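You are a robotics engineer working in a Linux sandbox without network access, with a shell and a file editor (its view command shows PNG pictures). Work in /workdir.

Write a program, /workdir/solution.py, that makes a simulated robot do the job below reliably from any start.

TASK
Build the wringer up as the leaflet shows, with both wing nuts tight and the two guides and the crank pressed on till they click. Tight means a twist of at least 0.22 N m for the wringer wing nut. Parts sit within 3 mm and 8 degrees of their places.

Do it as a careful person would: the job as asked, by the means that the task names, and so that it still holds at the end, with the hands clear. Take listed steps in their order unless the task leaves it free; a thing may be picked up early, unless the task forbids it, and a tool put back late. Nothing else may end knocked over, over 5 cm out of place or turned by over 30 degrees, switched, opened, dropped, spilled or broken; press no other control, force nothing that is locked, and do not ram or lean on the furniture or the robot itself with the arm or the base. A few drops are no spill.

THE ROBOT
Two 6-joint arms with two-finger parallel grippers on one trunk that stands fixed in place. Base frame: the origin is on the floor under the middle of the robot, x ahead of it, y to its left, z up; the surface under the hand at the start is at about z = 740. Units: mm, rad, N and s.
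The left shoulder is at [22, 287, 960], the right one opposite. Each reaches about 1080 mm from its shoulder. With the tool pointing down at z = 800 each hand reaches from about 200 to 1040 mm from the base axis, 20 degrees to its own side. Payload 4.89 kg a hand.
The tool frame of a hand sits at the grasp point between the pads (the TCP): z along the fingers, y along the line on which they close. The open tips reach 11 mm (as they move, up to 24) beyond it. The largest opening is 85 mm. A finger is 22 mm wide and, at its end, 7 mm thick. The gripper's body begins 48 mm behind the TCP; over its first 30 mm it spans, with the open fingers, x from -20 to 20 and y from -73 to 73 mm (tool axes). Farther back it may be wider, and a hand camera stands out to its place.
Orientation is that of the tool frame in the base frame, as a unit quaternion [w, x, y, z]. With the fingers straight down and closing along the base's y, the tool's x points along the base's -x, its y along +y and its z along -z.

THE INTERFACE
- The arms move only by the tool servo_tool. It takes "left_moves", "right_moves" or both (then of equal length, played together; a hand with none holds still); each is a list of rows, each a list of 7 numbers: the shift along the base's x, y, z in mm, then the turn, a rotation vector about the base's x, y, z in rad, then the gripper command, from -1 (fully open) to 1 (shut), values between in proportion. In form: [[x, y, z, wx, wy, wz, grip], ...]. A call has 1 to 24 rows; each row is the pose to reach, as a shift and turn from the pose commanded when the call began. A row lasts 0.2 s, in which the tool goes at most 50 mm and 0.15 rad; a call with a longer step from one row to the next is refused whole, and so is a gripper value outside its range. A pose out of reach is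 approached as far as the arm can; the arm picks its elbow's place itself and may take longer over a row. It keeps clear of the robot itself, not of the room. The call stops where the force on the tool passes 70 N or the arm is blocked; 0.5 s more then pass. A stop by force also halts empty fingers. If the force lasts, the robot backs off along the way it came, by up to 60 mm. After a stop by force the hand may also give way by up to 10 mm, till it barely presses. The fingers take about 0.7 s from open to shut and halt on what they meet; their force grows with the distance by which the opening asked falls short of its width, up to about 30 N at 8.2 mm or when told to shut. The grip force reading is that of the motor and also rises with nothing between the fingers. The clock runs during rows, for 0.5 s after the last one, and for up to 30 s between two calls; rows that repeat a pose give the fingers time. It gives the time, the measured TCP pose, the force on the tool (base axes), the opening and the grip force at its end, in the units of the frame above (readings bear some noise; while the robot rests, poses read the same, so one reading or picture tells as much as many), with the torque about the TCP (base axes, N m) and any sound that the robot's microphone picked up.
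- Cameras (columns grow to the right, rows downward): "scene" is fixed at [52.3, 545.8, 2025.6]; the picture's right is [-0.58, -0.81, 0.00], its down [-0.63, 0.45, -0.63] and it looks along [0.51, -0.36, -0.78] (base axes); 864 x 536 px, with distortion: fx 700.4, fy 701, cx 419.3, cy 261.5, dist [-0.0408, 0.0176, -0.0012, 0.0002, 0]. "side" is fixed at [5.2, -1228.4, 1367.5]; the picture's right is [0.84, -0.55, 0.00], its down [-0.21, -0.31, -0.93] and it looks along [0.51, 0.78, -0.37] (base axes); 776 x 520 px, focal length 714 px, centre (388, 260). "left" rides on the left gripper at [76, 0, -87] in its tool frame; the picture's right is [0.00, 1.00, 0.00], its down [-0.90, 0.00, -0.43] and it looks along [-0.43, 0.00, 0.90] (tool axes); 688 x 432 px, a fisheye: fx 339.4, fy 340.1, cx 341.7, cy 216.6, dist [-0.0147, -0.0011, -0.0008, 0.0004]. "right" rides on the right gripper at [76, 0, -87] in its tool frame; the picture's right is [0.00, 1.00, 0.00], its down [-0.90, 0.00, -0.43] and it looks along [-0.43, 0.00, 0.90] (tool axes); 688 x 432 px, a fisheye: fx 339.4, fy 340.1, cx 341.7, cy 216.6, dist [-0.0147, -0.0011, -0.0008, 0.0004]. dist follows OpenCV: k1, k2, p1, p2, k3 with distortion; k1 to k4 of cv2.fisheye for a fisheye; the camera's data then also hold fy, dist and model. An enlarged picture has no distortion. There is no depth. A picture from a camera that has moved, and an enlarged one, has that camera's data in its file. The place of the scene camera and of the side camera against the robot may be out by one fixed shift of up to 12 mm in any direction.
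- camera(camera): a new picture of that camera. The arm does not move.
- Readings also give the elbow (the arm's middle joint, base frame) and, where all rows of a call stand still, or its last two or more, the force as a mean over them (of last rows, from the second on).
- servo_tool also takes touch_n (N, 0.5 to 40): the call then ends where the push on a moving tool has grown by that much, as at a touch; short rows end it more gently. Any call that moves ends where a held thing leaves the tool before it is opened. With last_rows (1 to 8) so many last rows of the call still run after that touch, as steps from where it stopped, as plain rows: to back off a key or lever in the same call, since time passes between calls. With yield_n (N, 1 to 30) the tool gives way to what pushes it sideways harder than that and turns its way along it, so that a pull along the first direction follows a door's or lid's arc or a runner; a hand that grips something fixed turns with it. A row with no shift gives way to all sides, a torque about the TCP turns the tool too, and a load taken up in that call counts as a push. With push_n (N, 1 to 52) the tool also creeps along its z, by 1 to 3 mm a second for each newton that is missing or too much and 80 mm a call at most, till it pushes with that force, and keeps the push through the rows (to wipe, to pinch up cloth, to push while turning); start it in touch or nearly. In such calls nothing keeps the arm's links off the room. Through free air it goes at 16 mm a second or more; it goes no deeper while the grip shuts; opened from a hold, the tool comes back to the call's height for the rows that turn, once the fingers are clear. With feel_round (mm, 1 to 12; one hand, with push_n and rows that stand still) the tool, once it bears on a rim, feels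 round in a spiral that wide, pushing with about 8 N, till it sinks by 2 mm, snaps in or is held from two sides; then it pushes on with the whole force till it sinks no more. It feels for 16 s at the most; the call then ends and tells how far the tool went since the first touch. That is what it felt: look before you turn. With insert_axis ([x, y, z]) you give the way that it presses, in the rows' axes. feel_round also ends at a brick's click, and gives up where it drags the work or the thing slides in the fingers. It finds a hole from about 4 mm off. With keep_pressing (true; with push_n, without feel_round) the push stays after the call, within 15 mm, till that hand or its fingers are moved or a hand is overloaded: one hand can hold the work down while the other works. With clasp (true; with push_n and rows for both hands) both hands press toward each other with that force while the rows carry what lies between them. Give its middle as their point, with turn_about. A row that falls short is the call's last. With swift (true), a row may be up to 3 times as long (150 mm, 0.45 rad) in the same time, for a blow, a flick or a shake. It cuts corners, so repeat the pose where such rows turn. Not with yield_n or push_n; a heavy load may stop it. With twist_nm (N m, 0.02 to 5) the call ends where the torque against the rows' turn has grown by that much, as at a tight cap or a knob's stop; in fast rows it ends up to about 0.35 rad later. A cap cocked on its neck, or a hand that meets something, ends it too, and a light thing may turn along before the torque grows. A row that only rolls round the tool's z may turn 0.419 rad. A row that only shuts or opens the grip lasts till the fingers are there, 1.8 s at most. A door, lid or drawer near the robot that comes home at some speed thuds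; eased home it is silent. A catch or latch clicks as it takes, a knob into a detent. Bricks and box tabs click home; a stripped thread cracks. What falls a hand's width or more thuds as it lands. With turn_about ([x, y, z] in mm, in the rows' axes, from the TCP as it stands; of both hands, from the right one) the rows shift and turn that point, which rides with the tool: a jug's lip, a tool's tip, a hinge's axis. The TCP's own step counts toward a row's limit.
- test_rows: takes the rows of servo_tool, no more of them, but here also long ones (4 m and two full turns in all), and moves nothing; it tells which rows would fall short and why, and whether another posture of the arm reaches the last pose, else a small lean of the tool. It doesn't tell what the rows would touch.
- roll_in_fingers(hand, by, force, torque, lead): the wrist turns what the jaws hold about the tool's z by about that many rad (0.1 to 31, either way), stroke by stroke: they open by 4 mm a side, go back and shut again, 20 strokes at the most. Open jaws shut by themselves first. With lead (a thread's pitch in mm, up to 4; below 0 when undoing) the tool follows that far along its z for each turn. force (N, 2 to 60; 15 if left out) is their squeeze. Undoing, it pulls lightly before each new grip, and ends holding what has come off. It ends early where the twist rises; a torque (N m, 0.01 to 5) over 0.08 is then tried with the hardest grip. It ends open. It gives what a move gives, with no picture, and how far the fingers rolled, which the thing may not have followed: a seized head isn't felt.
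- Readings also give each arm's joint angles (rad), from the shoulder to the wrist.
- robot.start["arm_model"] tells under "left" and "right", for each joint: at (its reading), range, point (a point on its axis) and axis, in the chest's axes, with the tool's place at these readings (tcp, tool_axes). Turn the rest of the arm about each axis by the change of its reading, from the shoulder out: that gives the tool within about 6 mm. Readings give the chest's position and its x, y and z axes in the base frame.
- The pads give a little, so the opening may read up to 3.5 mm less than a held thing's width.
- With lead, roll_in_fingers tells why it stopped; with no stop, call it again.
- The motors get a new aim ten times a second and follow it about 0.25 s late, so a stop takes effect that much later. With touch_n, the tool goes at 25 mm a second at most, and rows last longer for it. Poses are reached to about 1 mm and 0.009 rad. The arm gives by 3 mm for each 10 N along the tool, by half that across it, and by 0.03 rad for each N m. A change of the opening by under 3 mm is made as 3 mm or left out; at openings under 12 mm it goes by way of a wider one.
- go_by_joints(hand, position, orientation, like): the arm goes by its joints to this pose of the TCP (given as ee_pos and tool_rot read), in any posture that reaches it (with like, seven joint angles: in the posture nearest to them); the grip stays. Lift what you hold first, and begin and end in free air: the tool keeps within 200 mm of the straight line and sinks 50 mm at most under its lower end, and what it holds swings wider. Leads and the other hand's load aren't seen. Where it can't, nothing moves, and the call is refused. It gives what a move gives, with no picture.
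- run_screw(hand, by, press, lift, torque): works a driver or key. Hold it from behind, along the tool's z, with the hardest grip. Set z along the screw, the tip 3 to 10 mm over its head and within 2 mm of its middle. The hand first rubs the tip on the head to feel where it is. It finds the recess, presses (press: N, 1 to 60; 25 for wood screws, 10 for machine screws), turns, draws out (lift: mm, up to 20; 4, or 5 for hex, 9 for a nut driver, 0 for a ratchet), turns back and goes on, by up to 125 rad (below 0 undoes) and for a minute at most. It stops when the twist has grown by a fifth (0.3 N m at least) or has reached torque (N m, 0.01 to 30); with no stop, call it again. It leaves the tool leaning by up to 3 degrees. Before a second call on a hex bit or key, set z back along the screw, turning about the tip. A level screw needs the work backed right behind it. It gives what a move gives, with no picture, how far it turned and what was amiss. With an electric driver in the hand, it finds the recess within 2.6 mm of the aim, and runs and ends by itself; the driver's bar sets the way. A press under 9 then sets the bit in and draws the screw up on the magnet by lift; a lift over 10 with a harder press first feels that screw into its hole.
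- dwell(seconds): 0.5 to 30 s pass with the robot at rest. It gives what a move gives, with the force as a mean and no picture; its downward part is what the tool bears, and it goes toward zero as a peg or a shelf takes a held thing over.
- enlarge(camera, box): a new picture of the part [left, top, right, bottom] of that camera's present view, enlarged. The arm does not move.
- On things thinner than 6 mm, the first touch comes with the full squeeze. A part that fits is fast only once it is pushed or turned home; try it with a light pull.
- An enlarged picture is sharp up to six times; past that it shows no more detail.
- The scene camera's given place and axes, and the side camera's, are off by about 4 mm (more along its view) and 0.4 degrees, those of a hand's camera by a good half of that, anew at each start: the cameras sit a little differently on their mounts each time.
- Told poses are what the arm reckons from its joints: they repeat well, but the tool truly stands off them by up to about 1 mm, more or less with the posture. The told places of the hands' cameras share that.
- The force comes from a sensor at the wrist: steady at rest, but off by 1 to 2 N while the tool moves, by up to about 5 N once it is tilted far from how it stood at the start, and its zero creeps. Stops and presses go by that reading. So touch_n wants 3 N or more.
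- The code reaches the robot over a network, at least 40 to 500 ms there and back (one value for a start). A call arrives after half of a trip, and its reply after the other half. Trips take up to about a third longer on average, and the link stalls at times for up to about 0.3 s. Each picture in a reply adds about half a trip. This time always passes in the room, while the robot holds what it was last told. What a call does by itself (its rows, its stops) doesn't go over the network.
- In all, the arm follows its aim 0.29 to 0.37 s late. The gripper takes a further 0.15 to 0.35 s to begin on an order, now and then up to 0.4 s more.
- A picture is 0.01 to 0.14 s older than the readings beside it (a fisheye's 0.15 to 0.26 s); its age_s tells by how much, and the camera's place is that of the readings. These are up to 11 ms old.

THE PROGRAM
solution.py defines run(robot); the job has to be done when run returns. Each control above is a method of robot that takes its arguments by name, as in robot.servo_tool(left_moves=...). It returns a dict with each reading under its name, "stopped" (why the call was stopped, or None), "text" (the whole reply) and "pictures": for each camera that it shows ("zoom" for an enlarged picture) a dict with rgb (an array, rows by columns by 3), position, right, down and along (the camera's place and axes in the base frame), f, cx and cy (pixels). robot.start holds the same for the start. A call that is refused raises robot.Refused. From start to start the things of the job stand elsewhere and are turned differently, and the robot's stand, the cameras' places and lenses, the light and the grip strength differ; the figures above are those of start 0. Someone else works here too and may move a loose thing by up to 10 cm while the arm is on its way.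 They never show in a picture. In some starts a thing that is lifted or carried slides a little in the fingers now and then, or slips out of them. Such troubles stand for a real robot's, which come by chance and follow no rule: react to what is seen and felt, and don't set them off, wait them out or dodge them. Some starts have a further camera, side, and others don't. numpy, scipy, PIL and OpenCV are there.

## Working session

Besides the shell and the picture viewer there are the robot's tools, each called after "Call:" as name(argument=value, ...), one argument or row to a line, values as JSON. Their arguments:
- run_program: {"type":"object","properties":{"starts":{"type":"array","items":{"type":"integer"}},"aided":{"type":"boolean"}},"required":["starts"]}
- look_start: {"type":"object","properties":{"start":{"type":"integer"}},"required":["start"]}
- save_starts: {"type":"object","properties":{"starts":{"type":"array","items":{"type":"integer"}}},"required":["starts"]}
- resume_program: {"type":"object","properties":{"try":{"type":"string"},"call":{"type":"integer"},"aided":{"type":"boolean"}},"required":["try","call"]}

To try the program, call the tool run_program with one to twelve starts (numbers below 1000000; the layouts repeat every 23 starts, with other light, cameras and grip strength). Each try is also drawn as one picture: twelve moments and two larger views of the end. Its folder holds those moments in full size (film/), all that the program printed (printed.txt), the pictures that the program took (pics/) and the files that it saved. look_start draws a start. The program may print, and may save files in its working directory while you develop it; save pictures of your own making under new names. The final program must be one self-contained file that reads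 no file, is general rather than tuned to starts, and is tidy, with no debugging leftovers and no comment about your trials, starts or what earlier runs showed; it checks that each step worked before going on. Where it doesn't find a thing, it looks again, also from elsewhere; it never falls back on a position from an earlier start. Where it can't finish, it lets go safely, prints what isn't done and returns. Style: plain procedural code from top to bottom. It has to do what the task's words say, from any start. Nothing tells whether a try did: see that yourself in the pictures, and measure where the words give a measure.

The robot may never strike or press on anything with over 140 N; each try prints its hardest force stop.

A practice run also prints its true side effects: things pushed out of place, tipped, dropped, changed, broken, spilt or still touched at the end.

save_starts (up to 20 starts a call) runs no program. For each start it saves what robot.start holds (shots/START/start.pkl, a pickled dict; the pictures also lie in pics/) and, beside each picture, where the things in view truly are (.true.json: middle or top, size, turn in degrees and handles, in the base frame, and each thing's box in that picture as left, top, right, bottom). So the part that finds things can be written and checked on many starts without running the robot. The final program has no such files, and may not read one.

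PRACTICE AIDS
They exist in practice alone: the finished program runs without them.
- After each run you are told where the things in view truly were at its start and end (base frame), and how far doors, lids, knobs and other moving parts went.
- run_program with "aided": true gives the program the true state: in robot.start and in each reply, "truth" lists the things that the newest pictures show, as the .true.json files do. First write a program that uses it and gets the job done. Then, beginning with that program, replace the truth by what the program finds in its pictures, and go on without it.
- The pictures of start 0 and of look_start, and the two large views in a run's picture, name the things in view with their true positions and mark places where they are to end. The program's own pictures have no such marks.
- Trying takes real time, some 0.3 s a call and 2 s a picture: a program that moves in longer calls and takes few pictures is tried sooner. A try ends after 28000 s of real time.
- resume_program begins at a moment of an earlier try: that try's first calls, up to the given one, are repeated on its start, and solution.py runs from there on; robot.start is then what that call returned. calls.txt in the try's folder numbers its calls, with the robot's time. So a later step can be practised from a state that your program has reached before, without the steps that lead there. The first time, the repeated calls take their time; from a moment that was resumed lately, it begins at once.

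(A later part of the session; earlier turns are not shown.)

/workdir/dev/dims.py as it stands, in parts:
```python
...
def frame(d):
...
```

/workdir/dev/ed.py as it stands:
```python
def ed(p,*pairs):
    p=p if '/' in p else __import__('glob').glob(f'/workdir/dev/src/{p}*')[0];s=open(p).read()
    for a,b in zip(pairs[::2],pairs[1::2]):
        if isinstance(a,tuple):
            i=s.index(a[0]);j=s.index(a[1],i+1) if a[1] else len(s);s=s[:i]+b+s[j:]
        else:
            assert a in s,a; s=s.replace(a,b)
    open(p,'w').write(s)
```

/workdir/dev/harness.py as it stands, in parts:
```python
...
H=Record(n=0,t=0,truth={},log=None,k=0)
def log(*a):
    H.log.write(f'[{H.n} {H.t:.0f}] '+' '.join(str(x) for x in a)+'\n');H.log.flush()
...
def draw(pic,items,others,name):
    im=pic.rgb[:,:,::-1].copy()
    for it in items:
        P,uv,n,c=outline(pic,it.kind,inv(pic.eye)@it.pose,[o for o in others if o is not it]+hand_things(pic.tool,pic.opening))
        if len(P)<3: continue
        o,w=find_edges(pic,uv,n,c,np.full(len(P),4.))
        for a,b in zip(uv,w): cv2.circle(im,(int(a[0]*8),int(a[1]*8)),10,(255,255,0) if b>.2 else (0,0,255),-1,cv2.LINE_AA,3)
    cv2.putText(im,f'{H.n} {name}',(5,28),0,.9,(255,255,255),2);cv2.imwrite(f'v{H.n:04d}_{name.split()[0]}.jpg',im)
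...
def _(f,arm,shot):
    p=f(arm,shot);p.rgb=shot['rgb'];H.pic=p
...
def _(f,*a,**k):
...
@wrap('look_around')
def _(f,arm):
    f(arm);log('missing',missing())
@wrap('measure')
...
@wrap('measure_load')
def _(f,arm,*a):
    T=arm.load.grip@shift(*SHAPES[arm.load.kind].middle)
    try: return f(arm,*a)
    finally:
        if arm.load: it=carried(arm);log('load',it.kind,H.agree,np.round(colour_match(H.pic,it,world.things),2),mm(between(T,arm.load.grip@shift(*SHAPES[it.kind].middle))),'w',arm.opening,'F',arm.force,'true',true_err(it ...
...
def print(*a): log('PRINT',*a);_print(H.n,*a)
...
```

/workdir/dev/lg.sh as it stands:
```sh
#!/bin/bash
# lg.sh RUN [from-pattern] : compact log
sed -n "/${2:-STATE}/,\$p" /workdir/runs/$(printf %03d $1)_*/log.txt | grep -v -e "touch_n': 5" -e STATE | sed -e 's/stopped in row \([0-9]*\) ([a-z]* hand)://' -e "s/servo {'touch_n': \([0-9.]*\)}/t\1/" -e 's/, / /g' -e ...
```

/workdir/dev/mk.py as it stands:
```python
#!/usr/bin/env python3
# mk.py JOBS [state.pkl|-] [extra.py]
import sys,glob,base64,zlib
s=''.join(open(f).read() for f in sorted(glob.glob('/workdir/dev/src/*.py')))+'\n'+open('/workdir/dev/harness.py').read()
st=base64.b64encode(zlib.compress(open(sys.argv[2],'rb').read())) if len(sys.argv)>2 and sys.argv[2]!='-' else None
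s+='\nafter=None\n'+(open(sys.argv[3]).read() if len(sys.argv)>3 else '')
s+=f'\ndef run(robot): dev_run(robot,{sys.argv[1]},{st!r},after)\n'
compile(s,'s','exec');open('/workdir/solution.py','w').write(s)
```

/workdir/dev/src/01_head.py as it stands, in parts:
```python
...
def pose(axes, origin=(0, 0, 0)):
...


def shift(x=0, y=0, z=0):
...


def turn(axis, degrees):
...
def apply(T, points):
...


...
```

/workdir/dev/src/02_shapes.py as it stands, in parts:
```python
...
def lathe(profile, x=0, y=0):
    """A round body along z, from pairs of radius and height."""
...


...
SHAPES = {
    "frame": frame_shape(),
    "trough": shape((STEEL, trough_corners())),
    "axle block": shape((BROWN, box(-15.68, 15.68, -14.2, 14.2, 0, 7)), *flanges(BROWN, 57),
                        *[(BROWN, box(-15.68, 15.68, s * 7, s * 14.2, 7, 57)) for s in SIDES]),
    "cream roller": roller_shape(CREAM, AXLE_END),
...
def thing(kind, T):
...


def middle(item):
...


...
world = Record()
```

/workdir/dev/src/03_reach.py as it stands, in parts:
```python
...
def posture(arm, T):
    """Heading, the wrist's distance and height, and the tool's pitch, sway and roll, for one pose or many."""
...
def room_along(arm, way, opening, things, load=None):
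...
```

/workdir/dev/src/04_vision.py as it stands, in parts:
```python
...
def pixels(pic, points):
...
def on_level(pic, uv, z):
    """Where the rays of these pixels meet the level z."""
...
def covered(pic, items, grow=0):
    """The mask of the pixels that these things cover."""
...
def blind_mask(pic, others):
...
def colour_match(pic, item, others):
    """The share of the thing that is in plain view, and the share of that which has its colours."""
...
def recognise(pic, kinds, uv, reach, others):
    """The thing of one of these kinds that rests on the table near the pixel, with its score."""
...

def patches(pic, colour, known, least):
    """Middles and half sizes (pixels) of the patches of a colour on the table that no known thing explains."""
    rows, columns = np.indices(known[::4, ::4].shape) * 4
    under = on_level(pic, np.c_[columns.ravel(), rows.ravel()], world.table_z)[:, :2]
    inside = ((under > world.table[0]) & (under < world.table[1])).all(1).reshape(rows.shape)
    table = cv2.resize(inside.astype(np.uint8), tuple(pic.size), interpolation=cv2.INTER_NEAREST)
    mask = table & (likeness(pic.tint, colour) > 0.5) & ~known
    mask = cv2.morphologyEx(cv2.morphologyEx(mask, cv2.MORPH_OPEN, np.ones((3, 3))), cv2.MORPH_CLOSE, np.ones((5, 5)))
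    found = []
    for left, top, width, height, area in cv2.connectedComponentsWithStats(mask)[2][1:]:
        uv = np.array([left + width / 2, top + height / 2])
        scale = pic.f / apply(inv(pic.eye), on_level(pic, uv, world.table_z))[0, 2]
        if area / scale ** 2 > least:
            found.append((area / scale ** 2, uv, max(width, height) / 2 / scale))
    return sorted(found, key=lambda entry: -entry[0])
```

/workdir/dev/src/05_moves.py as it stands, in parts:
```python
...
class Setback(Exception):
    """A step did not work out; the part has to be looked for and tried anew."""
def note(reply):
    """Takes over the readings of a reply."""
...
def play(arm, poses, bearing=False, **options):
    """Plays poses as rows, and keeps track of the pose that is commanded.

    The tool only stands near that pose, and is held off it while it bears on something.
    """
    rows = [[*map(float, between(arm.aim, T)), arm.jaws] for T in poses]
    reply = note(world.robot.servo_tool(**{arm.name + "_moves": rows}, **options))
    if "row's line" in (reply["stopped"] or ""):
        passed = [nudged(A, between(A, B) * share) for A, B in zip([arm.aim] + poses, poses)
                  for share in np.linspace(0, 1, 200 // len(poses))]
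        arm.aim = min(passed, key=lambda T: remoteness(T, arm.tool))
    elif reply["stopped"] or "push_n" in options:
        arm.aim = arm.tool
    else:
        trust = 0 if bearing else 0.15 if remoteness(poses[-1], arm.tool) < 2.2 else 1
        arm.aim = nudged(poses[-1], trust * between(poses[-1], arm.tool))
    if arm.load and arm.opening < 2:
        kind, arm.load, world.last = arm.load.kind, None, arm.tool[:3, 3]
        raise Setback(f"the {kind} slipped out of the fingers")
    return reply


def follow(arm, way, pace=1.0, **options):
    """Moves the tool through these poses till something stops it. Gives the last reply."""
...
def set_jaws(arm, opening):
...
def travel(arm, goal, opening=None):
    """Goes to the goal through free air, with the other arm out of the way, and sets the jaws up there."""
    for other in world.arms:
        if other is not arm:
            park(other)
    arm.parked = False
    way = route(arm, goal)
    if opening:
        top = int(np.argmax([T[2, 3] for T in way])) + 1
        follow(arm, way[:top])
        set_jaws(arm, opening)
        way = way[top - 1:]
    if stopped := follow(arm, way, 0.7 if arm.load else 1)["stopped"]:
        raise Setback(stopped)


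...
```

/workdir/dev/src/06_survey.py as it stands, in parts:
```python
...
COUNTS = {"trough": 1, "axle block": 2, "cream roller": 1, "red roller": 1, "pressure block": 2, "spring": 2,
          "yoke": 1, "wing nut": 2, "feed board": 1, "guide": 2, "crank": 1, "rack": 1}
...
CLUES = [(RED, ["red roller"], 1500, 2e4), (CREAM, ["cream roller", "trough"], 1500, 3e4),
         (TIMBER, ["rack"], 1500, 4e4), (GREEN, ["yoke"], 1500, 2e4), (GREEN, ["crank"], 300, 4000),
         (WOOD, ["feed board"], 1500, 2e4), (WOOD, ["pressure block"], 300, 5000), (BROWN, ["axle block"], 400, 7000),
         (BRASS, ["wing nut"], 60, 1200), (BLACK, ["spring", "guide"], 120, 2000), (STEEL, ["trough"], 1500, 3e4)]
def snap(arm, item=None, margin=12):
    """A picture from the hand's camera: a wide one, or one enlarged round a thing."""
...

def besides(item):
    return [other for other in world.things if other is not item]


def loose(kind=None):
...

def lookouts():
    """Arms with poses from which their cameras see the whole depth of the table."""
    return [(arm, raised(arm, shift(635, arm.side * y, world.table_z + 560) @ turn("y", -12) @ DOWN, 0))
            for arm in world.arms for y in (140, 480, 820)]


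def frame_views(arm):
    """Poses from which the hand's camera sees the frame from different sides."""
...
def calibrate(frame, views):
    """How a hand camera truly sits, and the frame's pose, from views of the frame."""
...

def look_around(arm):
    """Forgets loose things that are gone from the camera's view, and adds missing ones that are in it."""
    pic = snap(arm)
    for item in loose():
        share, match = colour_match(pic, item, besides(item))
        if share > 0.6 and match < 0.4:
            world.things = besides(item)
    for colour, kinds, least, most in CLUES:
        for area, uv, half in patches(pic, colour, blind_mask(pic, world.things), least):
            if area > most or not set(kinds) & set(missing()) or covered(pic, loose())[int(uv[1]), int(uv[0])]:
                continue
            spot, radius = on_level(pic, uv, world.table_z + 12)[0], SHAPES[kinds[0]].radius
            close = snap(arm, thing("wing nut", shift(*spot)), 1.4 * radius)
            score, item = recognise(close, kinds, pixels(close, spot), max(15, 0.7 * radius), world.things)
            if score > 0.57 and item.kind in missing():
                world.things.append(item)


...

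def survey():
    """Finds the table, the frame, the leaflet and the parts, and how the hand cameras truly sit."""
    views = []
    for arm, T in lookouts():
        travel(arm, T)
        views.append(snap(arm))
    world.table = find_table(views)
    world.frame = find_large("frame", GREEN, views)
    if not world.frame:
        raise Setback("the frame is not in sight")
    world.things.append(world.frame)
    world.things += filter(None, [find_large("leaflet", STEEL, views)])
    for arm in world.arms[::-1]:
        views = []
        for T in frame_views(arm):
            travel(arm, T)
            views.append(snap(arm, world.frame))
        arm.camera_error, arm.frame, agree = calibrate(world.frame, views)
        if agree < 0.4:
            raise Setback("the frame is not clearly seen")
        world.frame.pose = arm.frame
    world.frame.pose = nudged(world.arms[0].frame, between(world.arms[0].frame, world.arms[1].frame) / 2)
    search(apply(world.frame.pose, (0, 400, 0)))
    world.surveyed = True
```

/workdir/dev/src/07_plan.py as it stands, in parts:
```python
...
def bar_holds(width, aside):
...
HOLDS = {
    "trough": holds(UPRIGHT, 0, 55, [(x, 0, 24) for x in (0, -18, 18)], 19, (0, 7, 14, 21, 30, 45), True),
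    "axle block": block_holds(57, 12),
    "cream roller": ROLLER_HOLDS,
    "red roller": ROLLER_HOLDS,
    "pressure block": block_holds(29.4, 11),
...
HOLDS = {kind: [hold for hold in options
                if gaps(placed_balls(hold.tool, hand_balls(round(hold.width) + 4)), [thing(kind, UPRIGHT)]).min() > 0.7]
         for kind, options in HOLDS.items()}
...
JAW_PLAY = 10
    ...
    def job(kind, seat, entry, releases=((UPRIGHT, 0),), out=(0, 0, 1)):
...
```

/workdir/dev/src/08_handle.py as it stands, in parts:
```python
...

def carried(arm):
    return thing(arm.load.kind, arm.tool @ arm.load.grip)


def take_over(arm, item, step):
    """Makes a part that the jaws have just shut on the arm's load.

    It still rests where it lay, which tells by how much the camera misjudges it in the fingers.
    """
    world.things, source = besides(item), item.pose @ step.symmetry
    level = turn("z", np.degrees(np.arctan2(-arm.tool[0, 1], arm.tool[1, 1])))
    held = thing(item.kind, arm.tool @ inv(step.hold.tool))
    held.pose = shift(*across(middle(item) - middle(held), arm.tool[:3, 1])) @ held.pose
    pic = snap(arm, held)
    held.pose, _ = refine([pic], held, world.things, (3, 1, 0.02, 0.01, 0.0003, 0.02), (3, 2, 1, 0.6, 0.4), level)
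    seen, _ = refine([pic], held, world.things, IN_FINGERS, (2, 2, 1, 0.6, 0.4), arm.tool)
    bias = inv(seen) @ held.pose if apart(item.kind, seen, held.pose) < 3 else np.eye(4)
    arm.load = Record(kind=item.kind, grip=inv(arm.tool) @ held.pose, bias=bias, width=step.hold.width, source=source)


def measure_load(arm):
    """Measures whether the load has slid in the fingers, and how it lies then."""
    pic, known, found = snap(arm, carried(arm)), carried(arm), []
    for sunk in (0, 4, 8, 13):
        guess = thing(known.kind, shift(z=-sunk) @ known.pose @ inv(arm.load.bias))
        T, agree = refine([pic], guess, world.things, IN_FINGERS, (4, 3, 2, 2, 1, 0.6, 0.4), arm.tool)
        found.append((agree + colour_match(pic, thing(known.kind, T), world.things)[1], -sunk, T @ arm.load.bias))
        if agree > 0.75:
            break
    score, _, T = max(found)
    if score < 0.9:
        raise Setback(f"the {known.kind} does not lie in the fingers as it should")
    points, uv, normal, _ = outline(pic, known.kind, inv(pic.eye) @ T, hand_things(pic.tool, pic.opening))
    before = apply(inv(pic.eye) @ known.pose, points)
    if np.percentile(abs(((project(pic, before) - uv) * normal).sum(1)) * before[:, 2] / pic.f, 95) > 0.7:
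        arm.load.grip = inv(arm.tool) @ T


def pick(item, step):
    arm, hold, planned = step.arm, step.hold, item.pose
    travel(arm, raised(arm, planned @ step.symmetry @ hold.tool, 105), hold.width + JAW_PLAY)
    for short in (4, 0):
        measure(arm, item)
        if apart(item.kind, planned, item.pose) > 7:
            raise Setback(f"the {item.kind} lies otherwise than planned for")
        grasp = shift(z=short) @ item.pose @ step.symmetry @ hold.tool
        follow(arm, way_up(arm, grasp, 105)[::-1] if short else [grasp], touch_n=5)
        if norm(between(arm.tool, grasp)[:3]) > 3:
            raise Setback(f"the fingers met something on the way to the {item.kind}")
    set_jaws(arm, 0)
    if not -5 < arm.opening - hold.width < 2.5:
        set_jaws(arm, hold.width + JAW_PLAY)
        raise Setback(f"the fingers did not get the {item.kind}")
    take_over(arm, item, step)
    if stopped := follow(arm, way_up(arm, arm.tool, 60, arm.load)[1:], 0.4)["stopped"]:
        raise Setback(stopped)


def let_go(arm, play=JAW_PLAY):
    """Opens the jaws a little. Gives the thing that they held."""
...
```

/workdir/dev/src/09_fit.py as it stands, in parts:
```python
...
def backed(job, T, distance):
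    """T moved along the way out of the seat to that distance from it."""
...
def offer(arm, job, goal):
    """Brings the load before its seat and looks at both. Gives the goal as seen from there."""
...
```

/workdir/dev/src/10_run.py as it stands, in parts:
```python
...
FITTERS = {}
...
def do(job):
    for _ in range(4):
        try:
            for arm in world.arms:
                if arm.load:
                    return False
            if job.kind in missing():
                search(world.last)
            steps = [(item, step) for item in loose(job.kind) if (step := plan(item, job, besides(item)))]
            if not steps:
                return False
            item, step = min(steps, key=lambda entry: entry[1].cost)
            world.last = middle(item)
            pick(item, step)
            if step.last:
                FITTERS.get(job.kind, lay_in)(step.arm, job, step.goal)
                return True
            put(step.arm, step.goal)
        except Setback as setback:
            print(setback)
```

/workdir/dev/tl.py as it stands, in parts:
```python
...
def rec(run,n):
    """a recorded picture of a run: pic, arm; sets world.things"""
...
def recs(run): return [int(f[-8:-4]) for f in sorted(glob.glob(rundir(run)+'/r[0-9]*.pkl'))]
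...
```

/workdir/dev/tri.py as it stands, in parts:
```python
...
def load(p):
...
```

```bash
cd /workdir/dev; python3 - <<'E'
from ed import ed
ed('06','def calibrate(frame, views, finger_views):','def calibrate(frame, views):',' from views of the frame and of the fingers.',' from views of the frame.',
 ('    sightings += [(pic, "pad"','    spread = '),'','[10, 10, 0.3, 0.0005','[10, 10, 0.1, 0.0005','[2] * 3 + [0.004]','[3] * 3 + [0.004]',
 'views, finger_views = [], []','views = []',('        for opening in (25','        arm.camera_error'),'','views, finger_views)','views)')
ed('02','lathe([(8.35, 0.3), (9.35, 1.5), (9.35, 30), (8.35, 31.2)])','lathe([(8.45, 0.6), (9.45, 1.8), (9.45, 30.5), (8.45, 31.7)])')
ed('07','bar_holds(28.8, 20)','bar_holds(30, 20)')
E
cat > e6.py <<'E'
def nut_test(arm,job,goal):
    goal=offer(arm,job,goal);C=shift(*goal[:3,3])
    def rep(s,r=None):
        log(s,(arm.tool[:3,3]-job.seat[:3,3]).round(1),'roll',posture(arm,arm.tool)[5].round(1),'dz',(arm.tool[2,3]-arm.aim[2,3]).round(1),'F',arm.force,'M',arm.torque,'w',arm.opening)
    def spin(T,a,dz=0): return shift(z=dz)@C@turn('z',a)@inv(C)@T
    def arc(a,dz=0,step=7): n=int(abs(a)/step)+1;return [spin(arm.aim,a*k/n,dz*k/n) for k in range(1,n+1)]
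    def tr(): p=snap(arm,thing('wing nut',job.seat),25);draw(p,[],[],'n');log([(t['centre'],t['yaw'],t['tilt']) for t in H.truth if 'nut' in t['name'] and t['centre'][2]>900])
    follow(arm,[backed(job,goal,14)@inv(arm.load.grip)])
    follow(arm,arc(150-posture(arm,arm.aim)[5]));rep('over')
    follow(arm,[shift(z=-10)@arm.aim],0.03,touch_n=4);rep('touch')
    for k in range(6):
        follow(arm,[shift(z=-2)@arm.aim],bearing=True);rep('press')
        follow(arm,arc(-45,-.125),bearing=True);rep('turned')
        follow(arm,[shift(z=4)@arm.aim],bearing=True);rep('pull');f=arm.force[2]
        follow(arm,[shift(z=-2)@arm.aim],bearing=True)
        if f<-2 and k>=1: break
    tr();it=let_go(arm);it.pose=job.seat;it.fitted=True;tr()
    if job.seat[1,3]>world.frame.pose[1,3]:
        for k in range(4):
            r=note(world.robot.roll_in_fingers(hand=arm.name,by=31,lead=1,torque=.3));rep('rolled');tr()
            if 'twist' in r['text'] and k>0: break
        arm.aim=arm.tool
    else:
        follow(arm,[shift(z=25)@arm.aim]);follow(arm,arc(90 if posture(arm,arm.aim)[5]<70 else -90));set_jaws(arm,8)
        z=10
        for k in range(26):
            if posture(arm,arm.aim)[5]<-15: follow(arm,arc(180))
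            T=arm.aim.copy();T[:3,3]=goal[0,3],goal[1,3],job.seat[2,3]+z+9.5+24.3-3
            follow(arm,[T],touch_n=4);z=arm.tool[2,3]-job.seat[2,3]-33.8;follow(arm,[shift(z=1.5)@arm.aim])
            r=follow(arm,arc(-180,-.5,7 if z>1.5 else 3),twist_nm=.12);rep(f'fork {z:.1f}')
            if r['stopped']: break
            follow(arm,[shift(z=12)@arm.aim])
            if k%5==0: tr()
        tr()
        for k in range(25):
            follow(arm,arc(-4),bearing=True);rep('tight')
            if abs(arm.torque[2])>.4: break
        tr();follow(arm,arc(15))
    follow(arm,[shift(z=30)@arm.aim]);tr()
FITTERS['wing nut']=nut_test
E
./mk.py '[9,10,11]' - e6.py
```

```text
(no output)
```

Call:
run_program(
  starts=[52],
  aided=true,
)

```text
start 52: the program ran to its end; ended at 271 s after 153 calls; force stops 0; side effects: none; picture: runs/015_start52/film.png
truly, at the start (base frame, mm): drip trough middle [680.0, -243.0, 752.0], turned 77.0 degrees; forked axle block middle [777.0, -521.0, 768.0], turned -89.0 degrees; forked axle block middle [968.0, -372.0, 768.0], turned 151.0 degrees; cream driven roller middle [658.0, 166.0, 766.0], turned 180.0 degrees; red top roller middle [732.0, 180.0, 766.0], turned 0.0 degrees; pale pressure block middle [775.0, -677.0, 760.0], turned -87.0 degrees; pale pressure block middle [637.0, -436.0, 760.0], turned -150.0 degrees; steel coil spring middle [965.0, -441.0, 756.0], turned -156.0 degrees; steel coil spring middle [650.0, -377.0, 756.0], turned -159.0 degrees; green top yoke middle [836.0, 155.0, 746.0], turned -93.0 degrees; beech feed board middle [939.0, 178.0, 746.0], turned 104.0 degrees; wringer wing nut middle [700.0, -619.0, 748.0], turned -132.0 degrees; wringer wing nut middle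 [864.0, -563.0, 748.0], turned 25.0 degrees; black cloth guide middle [698.0, -421.0, 751.0], turned -29.0 degrees; black cloth guide middle [935.0, -497.0, 751.0], turned -149.0 degrees; wringer crank middle [858.0, -402.0, 753.0], turned 16.0 degrees
truly, at the end (base frame, mm): drip trough middle [680.0, -243.0, 752.0], turned 77.0 degrees; forked axle block middle [821.0, -459.0, 769.0], turned -51.0 degrees; forked axle block middle [968.0, -372.0, 768.0], turned 151.0 degrees; cream driven roller middle [658.0, 166.0, 766.0], turned 180.0 degrees; red top roller middle [732.0, 180.0, 766.0], turned 0.0 degrees; pale pressure block middle [775.0, -677.0, 760.0], turned -87.0 degrees; pale pressure block middle [637.0, -436.0, 760.0], turned -150.0 degrees; steel coil spring middle [965.0, -441.0, 756.0], turned -156.0 degrees; steel coil spring middle [650.0, -377.0, 756.0], turned -159.0 degrees; green top yoke middle [851.0, -149.0, 950.0], turned -90.0 degrees; beech feed board middle [939.0, 178.0, 746.0], turned 104.0 degrees; wringer wing nut middle [829.0, -484.0, 749.0], turned -170.0 degrees; wringer wing nut middle [864.0, -563.0, 748.0], turned 25.0 degrees; black cloth guide middle [698.0, -421.0, 751.0], turned -29.0 degrees; black cloth guide middle [935.0, -497.0, 751.0], turned -149.0 degrees; wringer crank middle [858.0, -402.0, 753.0], turned 16.0 degrees
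125 the wing nut is not where it was
139 the wing nut is not where it was
153 the wing nut is not where it was
153 FAILED 10 wing nut
153 real 200
```

```bash
cd /workdir; dev/lg.sh 15 STATE 330 | grep -v -e ' t4 ' -e "twist_nm': 0.12} .*w [0-9.]* $" | head -120; python3 mont.py pics/m1.png 6 260 $(ls runs/015_start52/v*_n.jpg | head -18)
```

```text
[86 143] ===== 9 yoke
[86 143] PICK yoke [836. 155. 746.] right 1.9 [[9.0 19.0 63.0] [1.0 21.0 88.0]]
[91 155] measure yoke 0.91 [0.81 1.] [1.89 1.29 0. 0. 0. 0.01] true [1.5 0.9 0.]
[93 160] measure yoke 0.87 [1. 0.96] [-0.3 -0.25 0.01 0. -0. 0.03] true [1.2 0.6 0.]
[96 163] take 0.77 [-0.15 -0.09 0.12 -0.2 -0. -0.06] bias [0. -0.24 0.78 0.01 -0.09 0.01] w 30.0 true [1.3 0.8 0.]
[99 170] load yoke 0.66 [0.96 0.92] [0.64 -0.41 -1.11 0.1 0.62 0.19] w 30.0 F [-1.6 1.2 -2.2] true [0.5 -0.2 0.7]
[100 170] frame 0.9 [0.11 0.48 -0.03] [0. 0. -0.02]
[102 174] t6 [851.4 -174.3 971.4] F [-1.0 1.2 -1.0] M [-0.19 -0.12 0.0] w 30.0 TOUCH
[103 175] let go yoke [1.17 0.37 204.77] tilt [0.1 0.]
[104 176] ===== 10 wing nut
[104 176] PICK wing nut [701. -618. 748.] right 3.2 [[29.0 -8.0 -14.0] [-47.0 43.0 -32.0] [2.0 -4.0 -66.0] [4.0 -0.0 -3.0]]
[108 187] measure wing nut 0.92 [1. 0.99] [-0.4 -0.15 -0. 0. 0. -0.13] true [0.4 0.5 -0.2]
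[110 192] measure wing nut 0.87 [1. 0.95] [0.54 -0.46 0. -0. -0. 0.13] true [0.9 0. -0.2]
[113 195] take 0.75 [-0.4 0.48 -0.27 0.11 -0. 0.25] bias [-0.21 0.23 0.19 -1.12 -1.26 -0.03] w 34.0 true [1.5 -0.2 -0.2]
[117 206] load wing nut 0.78 [1. 0.92] [0. 0. 0. 0. 0. 0.] w 34.0 F [-1.6 0.4 -0.2] true [0.7 -0.8 0.3]
[118 209] t3 [832.3 -503.6 761.8] F [-1.7 0.2 1.0] M [0.0 -0.09 -0.21] w 34.0 TOUCH
[119 210] let go wing nut [-20.72 -335.08 1.31] tilt [0.1 -0.]
[121 212] measure wing nut 0.82 [1. 0.84] [-0.38 0.83 0. -0. -0. -0.5] true [0.6 -0.2 0.4]
[121 212] PICK wing nut [830. -484. 749.] right 0.1 [[2.0 -4.0 -67.0] [4.0 -0.0 -3.0]]
[125 219] recognise ['wing nut'] 0 None
[125 219] measure wing nut 0.31 [1. 0.53] [0. 0. 0. 0. 0. 0.] true [0.6 -0.2 0.4]
[125 219] PRINT the wing nut is not where it was
[129 228] missing ['wing nut']
[134 234] recognise ['wing nut'] 0.92 ('wing nut' ([830. -485. 749.]) ([1.3 -0.5 0.4]))
[134 234] missing []
[134 234] PICK wing nut [830. -485. 749.] right 0.1 [[2.0 -4.0 -67.0] [4.0 -0.0 -3.0]]
[139 245] recognise ['wing nut'] 0 None
[139 245] measure wing nut 0.31 [1. 0.55] [0. 0. 0. 0. 0. 0.] true [1.3 -0.5 0.4]
[139 245] PRINT the wing nut is not where it was
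[143 253] missing ['wing nut']
[148 259] recognise ['wing nut'] 0.92 ('wing nut' ([831. -484. 749.]) ([1.7 0.2 0.4]))
[148 259] missing []
[148 259] PICK wing nut [831. -484. 749.] right 0.1 [[2.0 -4.0 -67.0] [4.0 -0.0 -3.0]]
[153 271] recognise ['wing nut'] 0 None
[153 271] measure wing nut 0.3 [1. 0.51] [0. 0. 0. 0. 0. 0.] true [1.7 0.2 0.4]
[153 271] PRINT the wing nut is not where it was
[153 271] PRINT FAILED 10 wing nut
[153 271] PRINT real 200ls: cannot access 'runs/015_start52/v*_n.jpg': No such file or directory
Traceback (most recent call last):
  File "/workdir/mont.py", line 12, in <module>
    mont(sys.argv[4:],sys.argv[1],int(sys.argv[2]),int(sys.argv[3]) or None)
    ~~~~^^^^^^^^^^^^^^^^^^^^^^^^^^^^^^^^^^^^^^^^^^^^^^^^^^^^^^^^^^^^^^^^^^^^
  File "/workdir/mont.py", line 5, in mont
    H=max(i.shape[0] for i in ims);W=max(i.shape[1] for i in ims)
ValueError: max() iterable argument is empty
```

```bash
cd /workdir; python3 mont.py pics/m1.png 3 420 runs/015_start52/v012[15]_m.jpg runs/015_start52/r0129.png; cd dev; cat > t1.py <<'E'
from tl import *
for n in (108,110,121,125,129,134):
    pic,arm=rec(15,n)
    r,g,b=np.log(cv2.GaussianBlur(pic.rgb.astype(np.float32),(0,0),1)[5,5]+12);off=np.array([(r+g+b)/3,r-g-.45*(g-b),g-b])-pic.tint[5,5]
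    print(n,arm.table_tint,off,pic.tint[50,344],pic.tint[620,344],pic.tint[344,300],pic.tint[344,230])
E
python3 t1.py
```

```text
108 [ 5.13 -0.02  0.26] [ 5.08 -0.02  0.26] [ 0.01 -0.   -0.01] [0.04 0.01 0.  ] [-0.94 -0.05  0.67] [-0.61 -0.05  0.59]
110 [ 5.13 -0.02  0.26] [ 4.79 -0.01  0.25] [-0.05  0.01 -0.02] [0.18 0.09 0.16] [-0.71 -0.06  0.69] [-0.32 -0.02  0.42]
121 [ 5.13 -0.02  0.26] [ 5.08 -0.02  0.25] [-1.78  0.25  0.08] [-0. -0. -0.] [-0.39 -0.01  0.55] [-0.5   0.04  0.24]
125 [ 5.13 -0.02  0.26] [ 4.99 -0.02  0.25] [-0.57  0.12  0.05] [0. 0. 0.] [-1.34  0.1   0.05] [-1.41  0.23  0.12]
129 [ 5.13 -0.02  0.26] [ 5.14 -0.02  0.25] [-0.44  0.18 -0.05] [-0.1  -0.18 -0.07] [0.01 0.   0.  ] [-0.06 -0.    0.02]
134 [ 5.13 -0.02  0.26] [ 5.14 -0.02  0.25] [ 0.1  -0.   -0.02] [-0.15  0.01  0.01] [-0.8  -0.08  0.62] [-0.01  0.    0.  ]
```

View /workdir/pics/m1.png

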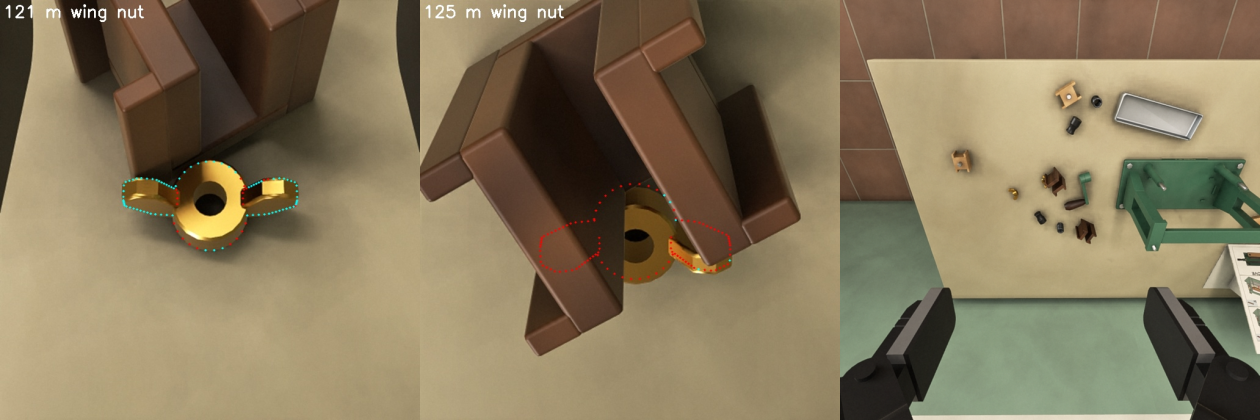

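```bash
cd /workdir/dev; cat > t1.py <<'E'
from tl import *
for n in (129,133):
    if n not in recs(15): continue
    pic,arm=rec(15,n)
    for t in loose(): print(n,t.kind,middle(t).round(),np.round(colour_match(pic,t,besides(t)),2)) if 'axle' in t.kind else 0
E
python3 t1.py; sed -n '1,/STATE/p' ../runs/015_start52/log.txt | grep -e axle | cut -c1-150
```

```text
129 axle block [645. 544. 761.] [0. 0.]
129 axle block [722. 558. 761.] [0. 0.]
133 axle block [645. 544. 761.] [0. 0.]
133 axle block [722. 558. 761.] [0. 0.]
[58 105] recognise ['axle block'] 0.59 ('axle block', array([645., 544., 761.]), array([-323.1,  916.4,   -6.7]))
[59 105] recognise ['axle block'] 0.43 ('axle block', array([ 970., -363.,  769.]), array([1.8, 8.6, 0.5]))
[59 105] missing ['axle block', 'pressure block', 'spring', 'wing nut', 'guide']
[65 120] recognise ['axle block'] 0.59 ('axle block', array([722., 558., 761.]), array([-246.1,  929.5,   -6.7]))
```

```bash
cd /workdir/dev; python3 - <<'E'
from ed import ed
import glob
for f in glob.glob('src/*.py'):
    s=open(f).read().replace('world.things = besides(item)','forget(item)');open(f,'w').write(s)
ed('06',('def besides(','def lookouts'),'''def carried(arm):
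    return thing(arm.load.kind, arm.tool @ arm.load.grip)


def besides(item=None):
    """All things but this one, with what the hands carry."""
    return [other for other in world.things if other is not item] + [carried(arm) for arm in world.arms if arm.load]


def forget(item):
    world.things = [other for other in world.things if other is not item]
    world.last_seen = middle(item)


def loose(kind=None):
    return [item for item in world.things if item.kind in HOLDS and not item.fitted and kind in (None, item.kind)]


def lacks(kind):
    return sum(item.kind == kind for item in besides()) < COUNTS[kind]


def missing():
    return [kind for kind in HOLDS if lacks(kind)]


''',
('def look_around(','def survey'),'''def look_around(arm, least_score=0.66):
    """Forgets loose things that are gone from the camera's view, and adds missing ones that are in it."""
    pic = snap(arm)
    for item in loose():
        share, match = colour_match(pic, item, besides(item))
        if share > 0.6 and match < 0.35:
            forget(item)
    for colour, kinds, least, most in CLUES if missing() else ():
        for area, uv, half in patches(pic, colour, blind_mask(pic, besides()), least):
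            if area > most or not any(map(lacks, kinds)) or covered(pic, loose())[int(uv[1]), int(uv[0])]:
                continue
            spot, radius = on_level(pic, uv, world.table_z + 12)[0], SHAPES[kinds[0]].radius
            close = snap(arm, thing("wing nut", shift(*spot)), 1.4 * radius)
            score, item = recognise(close, kinds, pixels(close, spot), max(15, 0.7 * radius), besides())
            if score > least_score and lacks(item.kind) and over_table(middle(item)):
                world.things.append(item)


def search():
    """Looks for what is missing, first where a thing was last seen and then from elsewhere."""
    views = [(arm, T, 0.66) for arm, T in lookouts() if world.table[0, 1] - 100 < T[1, 3] < world.table[1, 1] + 100]
    views.sort(key=lambda view: abs(view[1][1, 3] - world.last_seen[1]))
    for arm, T, least_score in views + [(arm, T, 0.6) for arm in world.arms for T in frame_views(arm)]:
        travel(arm, T, 85)
        look_around(arm, least_score)
        if not missing():
            break


''','    search(apply(world.frame.pose, (0, 400, 0)))','    world.last_seen = apply(world.frame.pose, (0, 400, 0))\n    search()')
ed('04','''    under = on_level(pic, np.c_[columns.ravel(), rows.ravel()], world.table_z)[:, :2]
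    inside = ((under > world.table[0]) & (under < world.table[1])).all(1).reshape(rows.shape)
''','''    inside = over_table(on_level(pic, np.c_[columns.ravel(), rows.ravel()], world.table_z)).reshape(rows.shape)
''','def patches(','''def over_table(points):
    return ((points[..., :2] > world.table[0] + 6) & (points[..., :2] < world.table[1] - 6)).all(-1)


def patches(''')
ed('05','world.last =','world.last_seen =','    if opening:\n','    if opening and abs(opening - arm.opening) > 1.5:\n')
ed('08',('def carried(','def take_over'),'','    world.things, source = besides(item), item.pose @ step.symmetry\n','    forget(item)\n',
 'width=step.hold.width, source=source)','width=step.hold.width,\n                      source=shift(z=2.5) @ item.pose @ step.symmetry)',
 '''hold.width + JAW_PLAY)
    for short''','''hold.width + JAW_PLAY)
    check_room(arm, planned @ step.symmetry @ hold.tool, hold.width, item)
    for short''',
 'def pick(','''def check_room(arm, tool, width, item=None):
    """Looks whether the hand still has room at that pose."""
    look_around(arm)
    others = [other for other in world.things if other is not item]
    if item and len(others) == len(world.things):
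        raise Setback(f"the {item.kind} is not where it was")
    if room_along(arm, [tool], width + JAW_PLAY, others) < 0 or room_along(arm, [tool], width, loose(), arm.load) < 0 < bool(arm.load):
        raise Setback("something lies in the way")


def pick(''',
 '''    measure_load(arm)
    follow(arm, [shift(z=-5) @ goal @ inv(arm.load.grip)], 0.05, touch_n=3)
''','''    measure_load(arm)
    check_room(arm, goal @ inv(arm.load.grip), arm.load.width)
    follow(arm, [shift(z=-6) @ goal @ inv(arm.load.grip)], 0.05, touch_n=3)
''')
ed('08','''    if room_along(arm, [tool], width + JAW_PLAY, others) < 0 or room_along(arm, [tool], width, loose(), arm.load) < 0 < bool(arm.load):
''','''    if room_along(arm, [tool], width + JAW_PLAY, others, arm.load) < 0:
''')
ed('10','''            if job.kind in missing():
                search(world.last)
''','''            if missing():
                search()
''','            world.last = middle(item)\n','')
E
./mk.py '[9,10,11]' - e6.py
```

```text
(no output)
```

Call:
run_program(
  starts=[52],
  aided=true,
)

```text
start 52: the program ran to its end; ended at 104 s after 41 calls; force stops 0; side effects: none; picture: runs/016_start52/film.png
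truly, at the start (base frame, mm): drip trough middle [680.0, -243.0, 752.0], turned 77.0 degrees; forked axle block middle [777.0, -521.0, 768.0], turned -89.0 degrees; forked axle block middle [968.0, -372.0, 768.0], turned 151.0 degrees; cream driven roller middle [658.0, 166.0, 766.0], turned 180.0 degrees; red top roller middle [732.0, 180.0, 766.0], turned 0.0 degrees; pale pressure block middle [775.0, -677.0, 760.0], turned -87.0 degrees; pale pressure block middle [637.0, -436.0, 760.0], turned -150.0 degrees; steel coil spring middle [965.0, -441.0, 756.0], turned -156.0 degrees; steel coil spring middle [650.0, -377.0, 756.0], turned -159.0 degrees; green top yoke middle [836.0, 155.0, 746.0], turned -93.0 degrees; beech feed board middle [939.0, 178.0, 746.0], turned 104.0 degrees; wringer wing nut middle [700.0, -619.0, 748.0], turned -132.0 degrees; wringer wing nut middle [864.0, -563.0, 748.0], turned 25.0 degrees; black cloth guide middle [698.0, -421.0, 751.0], turned -29.0 degrees; black cloth guide middle [935.0, -497.0, 751.0], turned -149.0 degrees; wringer crank middle [858.0, -402.0, 753.0], turned 16.0 degrees
truly, at the end (base frame, mm): drip trough middle [680.0, -243.0, 752.0], turned 77.0 degrees; forked axle block middle [777.0, -521.0, 768.0], turned -89.0 degrees; forked axle block middle [968.0, -372.0, 768.0], turned 151.0 degrees; cream driven roller middle [658.0, 166.0, 766.0], turned 180.0 degrees; red top roller middle [732.0, 180.0, 766.0], turned 0.0 degrees; pale pressure block middle [775.0, -677.0, 760.0], turned -87.0 degrees; pale pressure block middle [637.0, -436.0, 760.0], turned -150.0 degrees; steel coil spring middle [965.0, -441.0, 756.0], turned -156.0 degrees; steel coil spring middle [650.0, -377.0, 756.0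], turned -159.0 degrees; green top yoke middle [836.0, 155.0, 746.0], turned -93.0 degrees; beech feed board middle [939.0, 178.0, 746.0], turned 104.0 degrees; wringer wing nut middle [700.0, -619.0, 748.0], turned -132.0 degrees; wringer wing nut middle [864.0, -563.0, 748.0], turned 25.0 degrees; black cloth guide middle [698.0, -421.0, 751.0], turned -29.0 degrees; black cloth guide middle [935.0, -497.0, 751.0], turned -149.0 degrees; wringer crank middle [858.0, -402.0, 753.0], turned 16.0 degrees
41 Traceback (most recent call last):
  File "solution.py", line 1377, in dev_run
    else: begin(robot);survey()
                       ~~~~~~^^
  File "solution.py", line 899, in survey
    search()
    ~~~~~~^^
  File "solution.py", line 871, in search
    look_around(arm, least_score)
    ~~~~~~~~~~~^^^^^^^^^^^^^^^^^^
  File "solution.py", line 1323, in <lambda>
    f=globals()[name];globals()[name]=lambda *a,**k:g(f,*a,**k)
                                                    ~^^^^^^^^^^
TypeError: _() takes 2 positional arguments but 3 were given

41 real 65
```

```bash
cd /workdir; dev/lg.sh 16 'STATE 10' 330 | grep -v -e ' t4 ' -e "twist_nm': 0.12} .*w [0-9.]* $" | head -120; python3 mont.py pics/m1.png 6 260 $(ls runs/016_start52/v*_n.jpg | head -18)
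```

```text
ls: cannot access 'runs/016_start52/v*_n.jpg': No such file or directory
Traceback (most recent call last):
  File "/workdir/mont.py", line 12, in <module>
    mont(sys.argv[4:],sys.argv[1],int(sys.argv[2]),int(sys.argv[3]) or None)
    ~~~~^^^^^^^^^^^^^^^^^^^^^^^^^^^^^^^^^^^^^^^^^^^^^^^^^^^^^^^^^^^^^^^^^^^^
  File "/workdir/mont.py", line 5, in mont
    H=max(i.shape[0] for i in ims);W=max(i.shape[1] for i in ims)
ValueError: max() iterable argument is empty
```

```bash
cd /workdir/dev; python3 - <<'E'
from ed import ed
ed('/workdir/dev/harness.py',"def _(f,arm):\n    f(arm);log('missing',missing())","def _(f,arm,*a):\n    m=missing();f(arm,*a)\n    if m or missing(): log('missing',missing())")
E
./mk.py '[9,10,11]' - e6.py
```

```text
(no output)
```

Call:
run_program(
  starts=[52],
  aided=true,
)

```text
start 52: the program ran to its end; ended at 994 s after 424 calls; force stops 0; side effects: none; picture: runs/017_start52/film.png
truly, at the start (base frame, mm): drip trough middle [680.0, -243.0, 752.0], turned 77.0 degrees; forked axle block middle [777.0, -521.0, 768.0], turned -89.0 degrees; forked axle block middle [968.0, -372.0, 768.0], turned 151.0 degrees; cream driven roller middle [658.0, 166.0, 766.0], turned 180.0 degrees; red top roller middle [732.0, 180.0, 766.0], turned 0.0 degrees; pale pressure block middle [775.0, -677.0, 760.0], turned -87.0 degrees; pale pressure block middle [637.0, -436.0, 760.0], turned -150.0 degrees; steel coil spring middle [965.0, -441.0, 756.0], turned -156.0 degrees; steel coil spring middle [650.0, -377.0, 756.0], turned -159.0 degrees; green top yoke middle [836.0, 155.0, 746.0], turned -93.0 degrees; beech feed board middle [939.0, 178.0, 746.0], turned 104.0 degrees; wringer wing nut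 middle [700.0, -619.0, 748.0], turned -132.0 degrees; wringer wing nut middle [864.0, -563.0, 748.0], turned 25.0 degrees; black cloth guide middle [698.0, -421.0, 751.0], turned -29.0 degrees; black cloth guide middle [935.0, -497.0, 751.0], turned -149.0 degrees; wringer crank middle [858.0, -402.0, 753.0], turned 16.0 degrees
truly, at the end (base frame, mm): drip trough middle [680.0, -243.0, 752.0], turned 77.0 degrees; forked axle block middle [777.0, -521.0, 768.0], turned -89.0 degrees; forked axle block middle [968.0, -372.0, 768.0], turned 151.0 degrees; cream driven roller middle [658.0, 166.0, 766.0], turned 180.0 degrees; red top roller middle [732.0, 180.0, 766.0], turned 0.0 degrees; pale pressure block middle [775.0, -677.0, 760.0], turned -87.0 degrees; pale pressure block middle [637.0, -436.0, 760.0], turned -150.0 degrees; steel coil spring middle [965.0, -441.0, 756.0], turned -156.0 degrees; steel coil spring middle [650.0, -377.0, 756.0], turned -159.0 degrees; green top yoke middle [851.0, -149.0, 950.0], turned -90.0 degrees; beech feed board middle [939.0, 178.0, 746.0], turned 104.0 degrees; wringer wing nut middle [827.0, -31.0, 965.0], turned 74.0 degrees; wringer wing nut middle [873.0, -269.0, 967.0], turned 177.0 degrees; black cloth guide middle [698.0, -421.0, 751.0], turned -29.0 degrees; black cloth guide middle [935.0, -497.0, 751.0], turned -149.0 degrees; wringer crank middle [858.0, -402.0, 753.0], turned 16.0 degrees
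424 real 638
```

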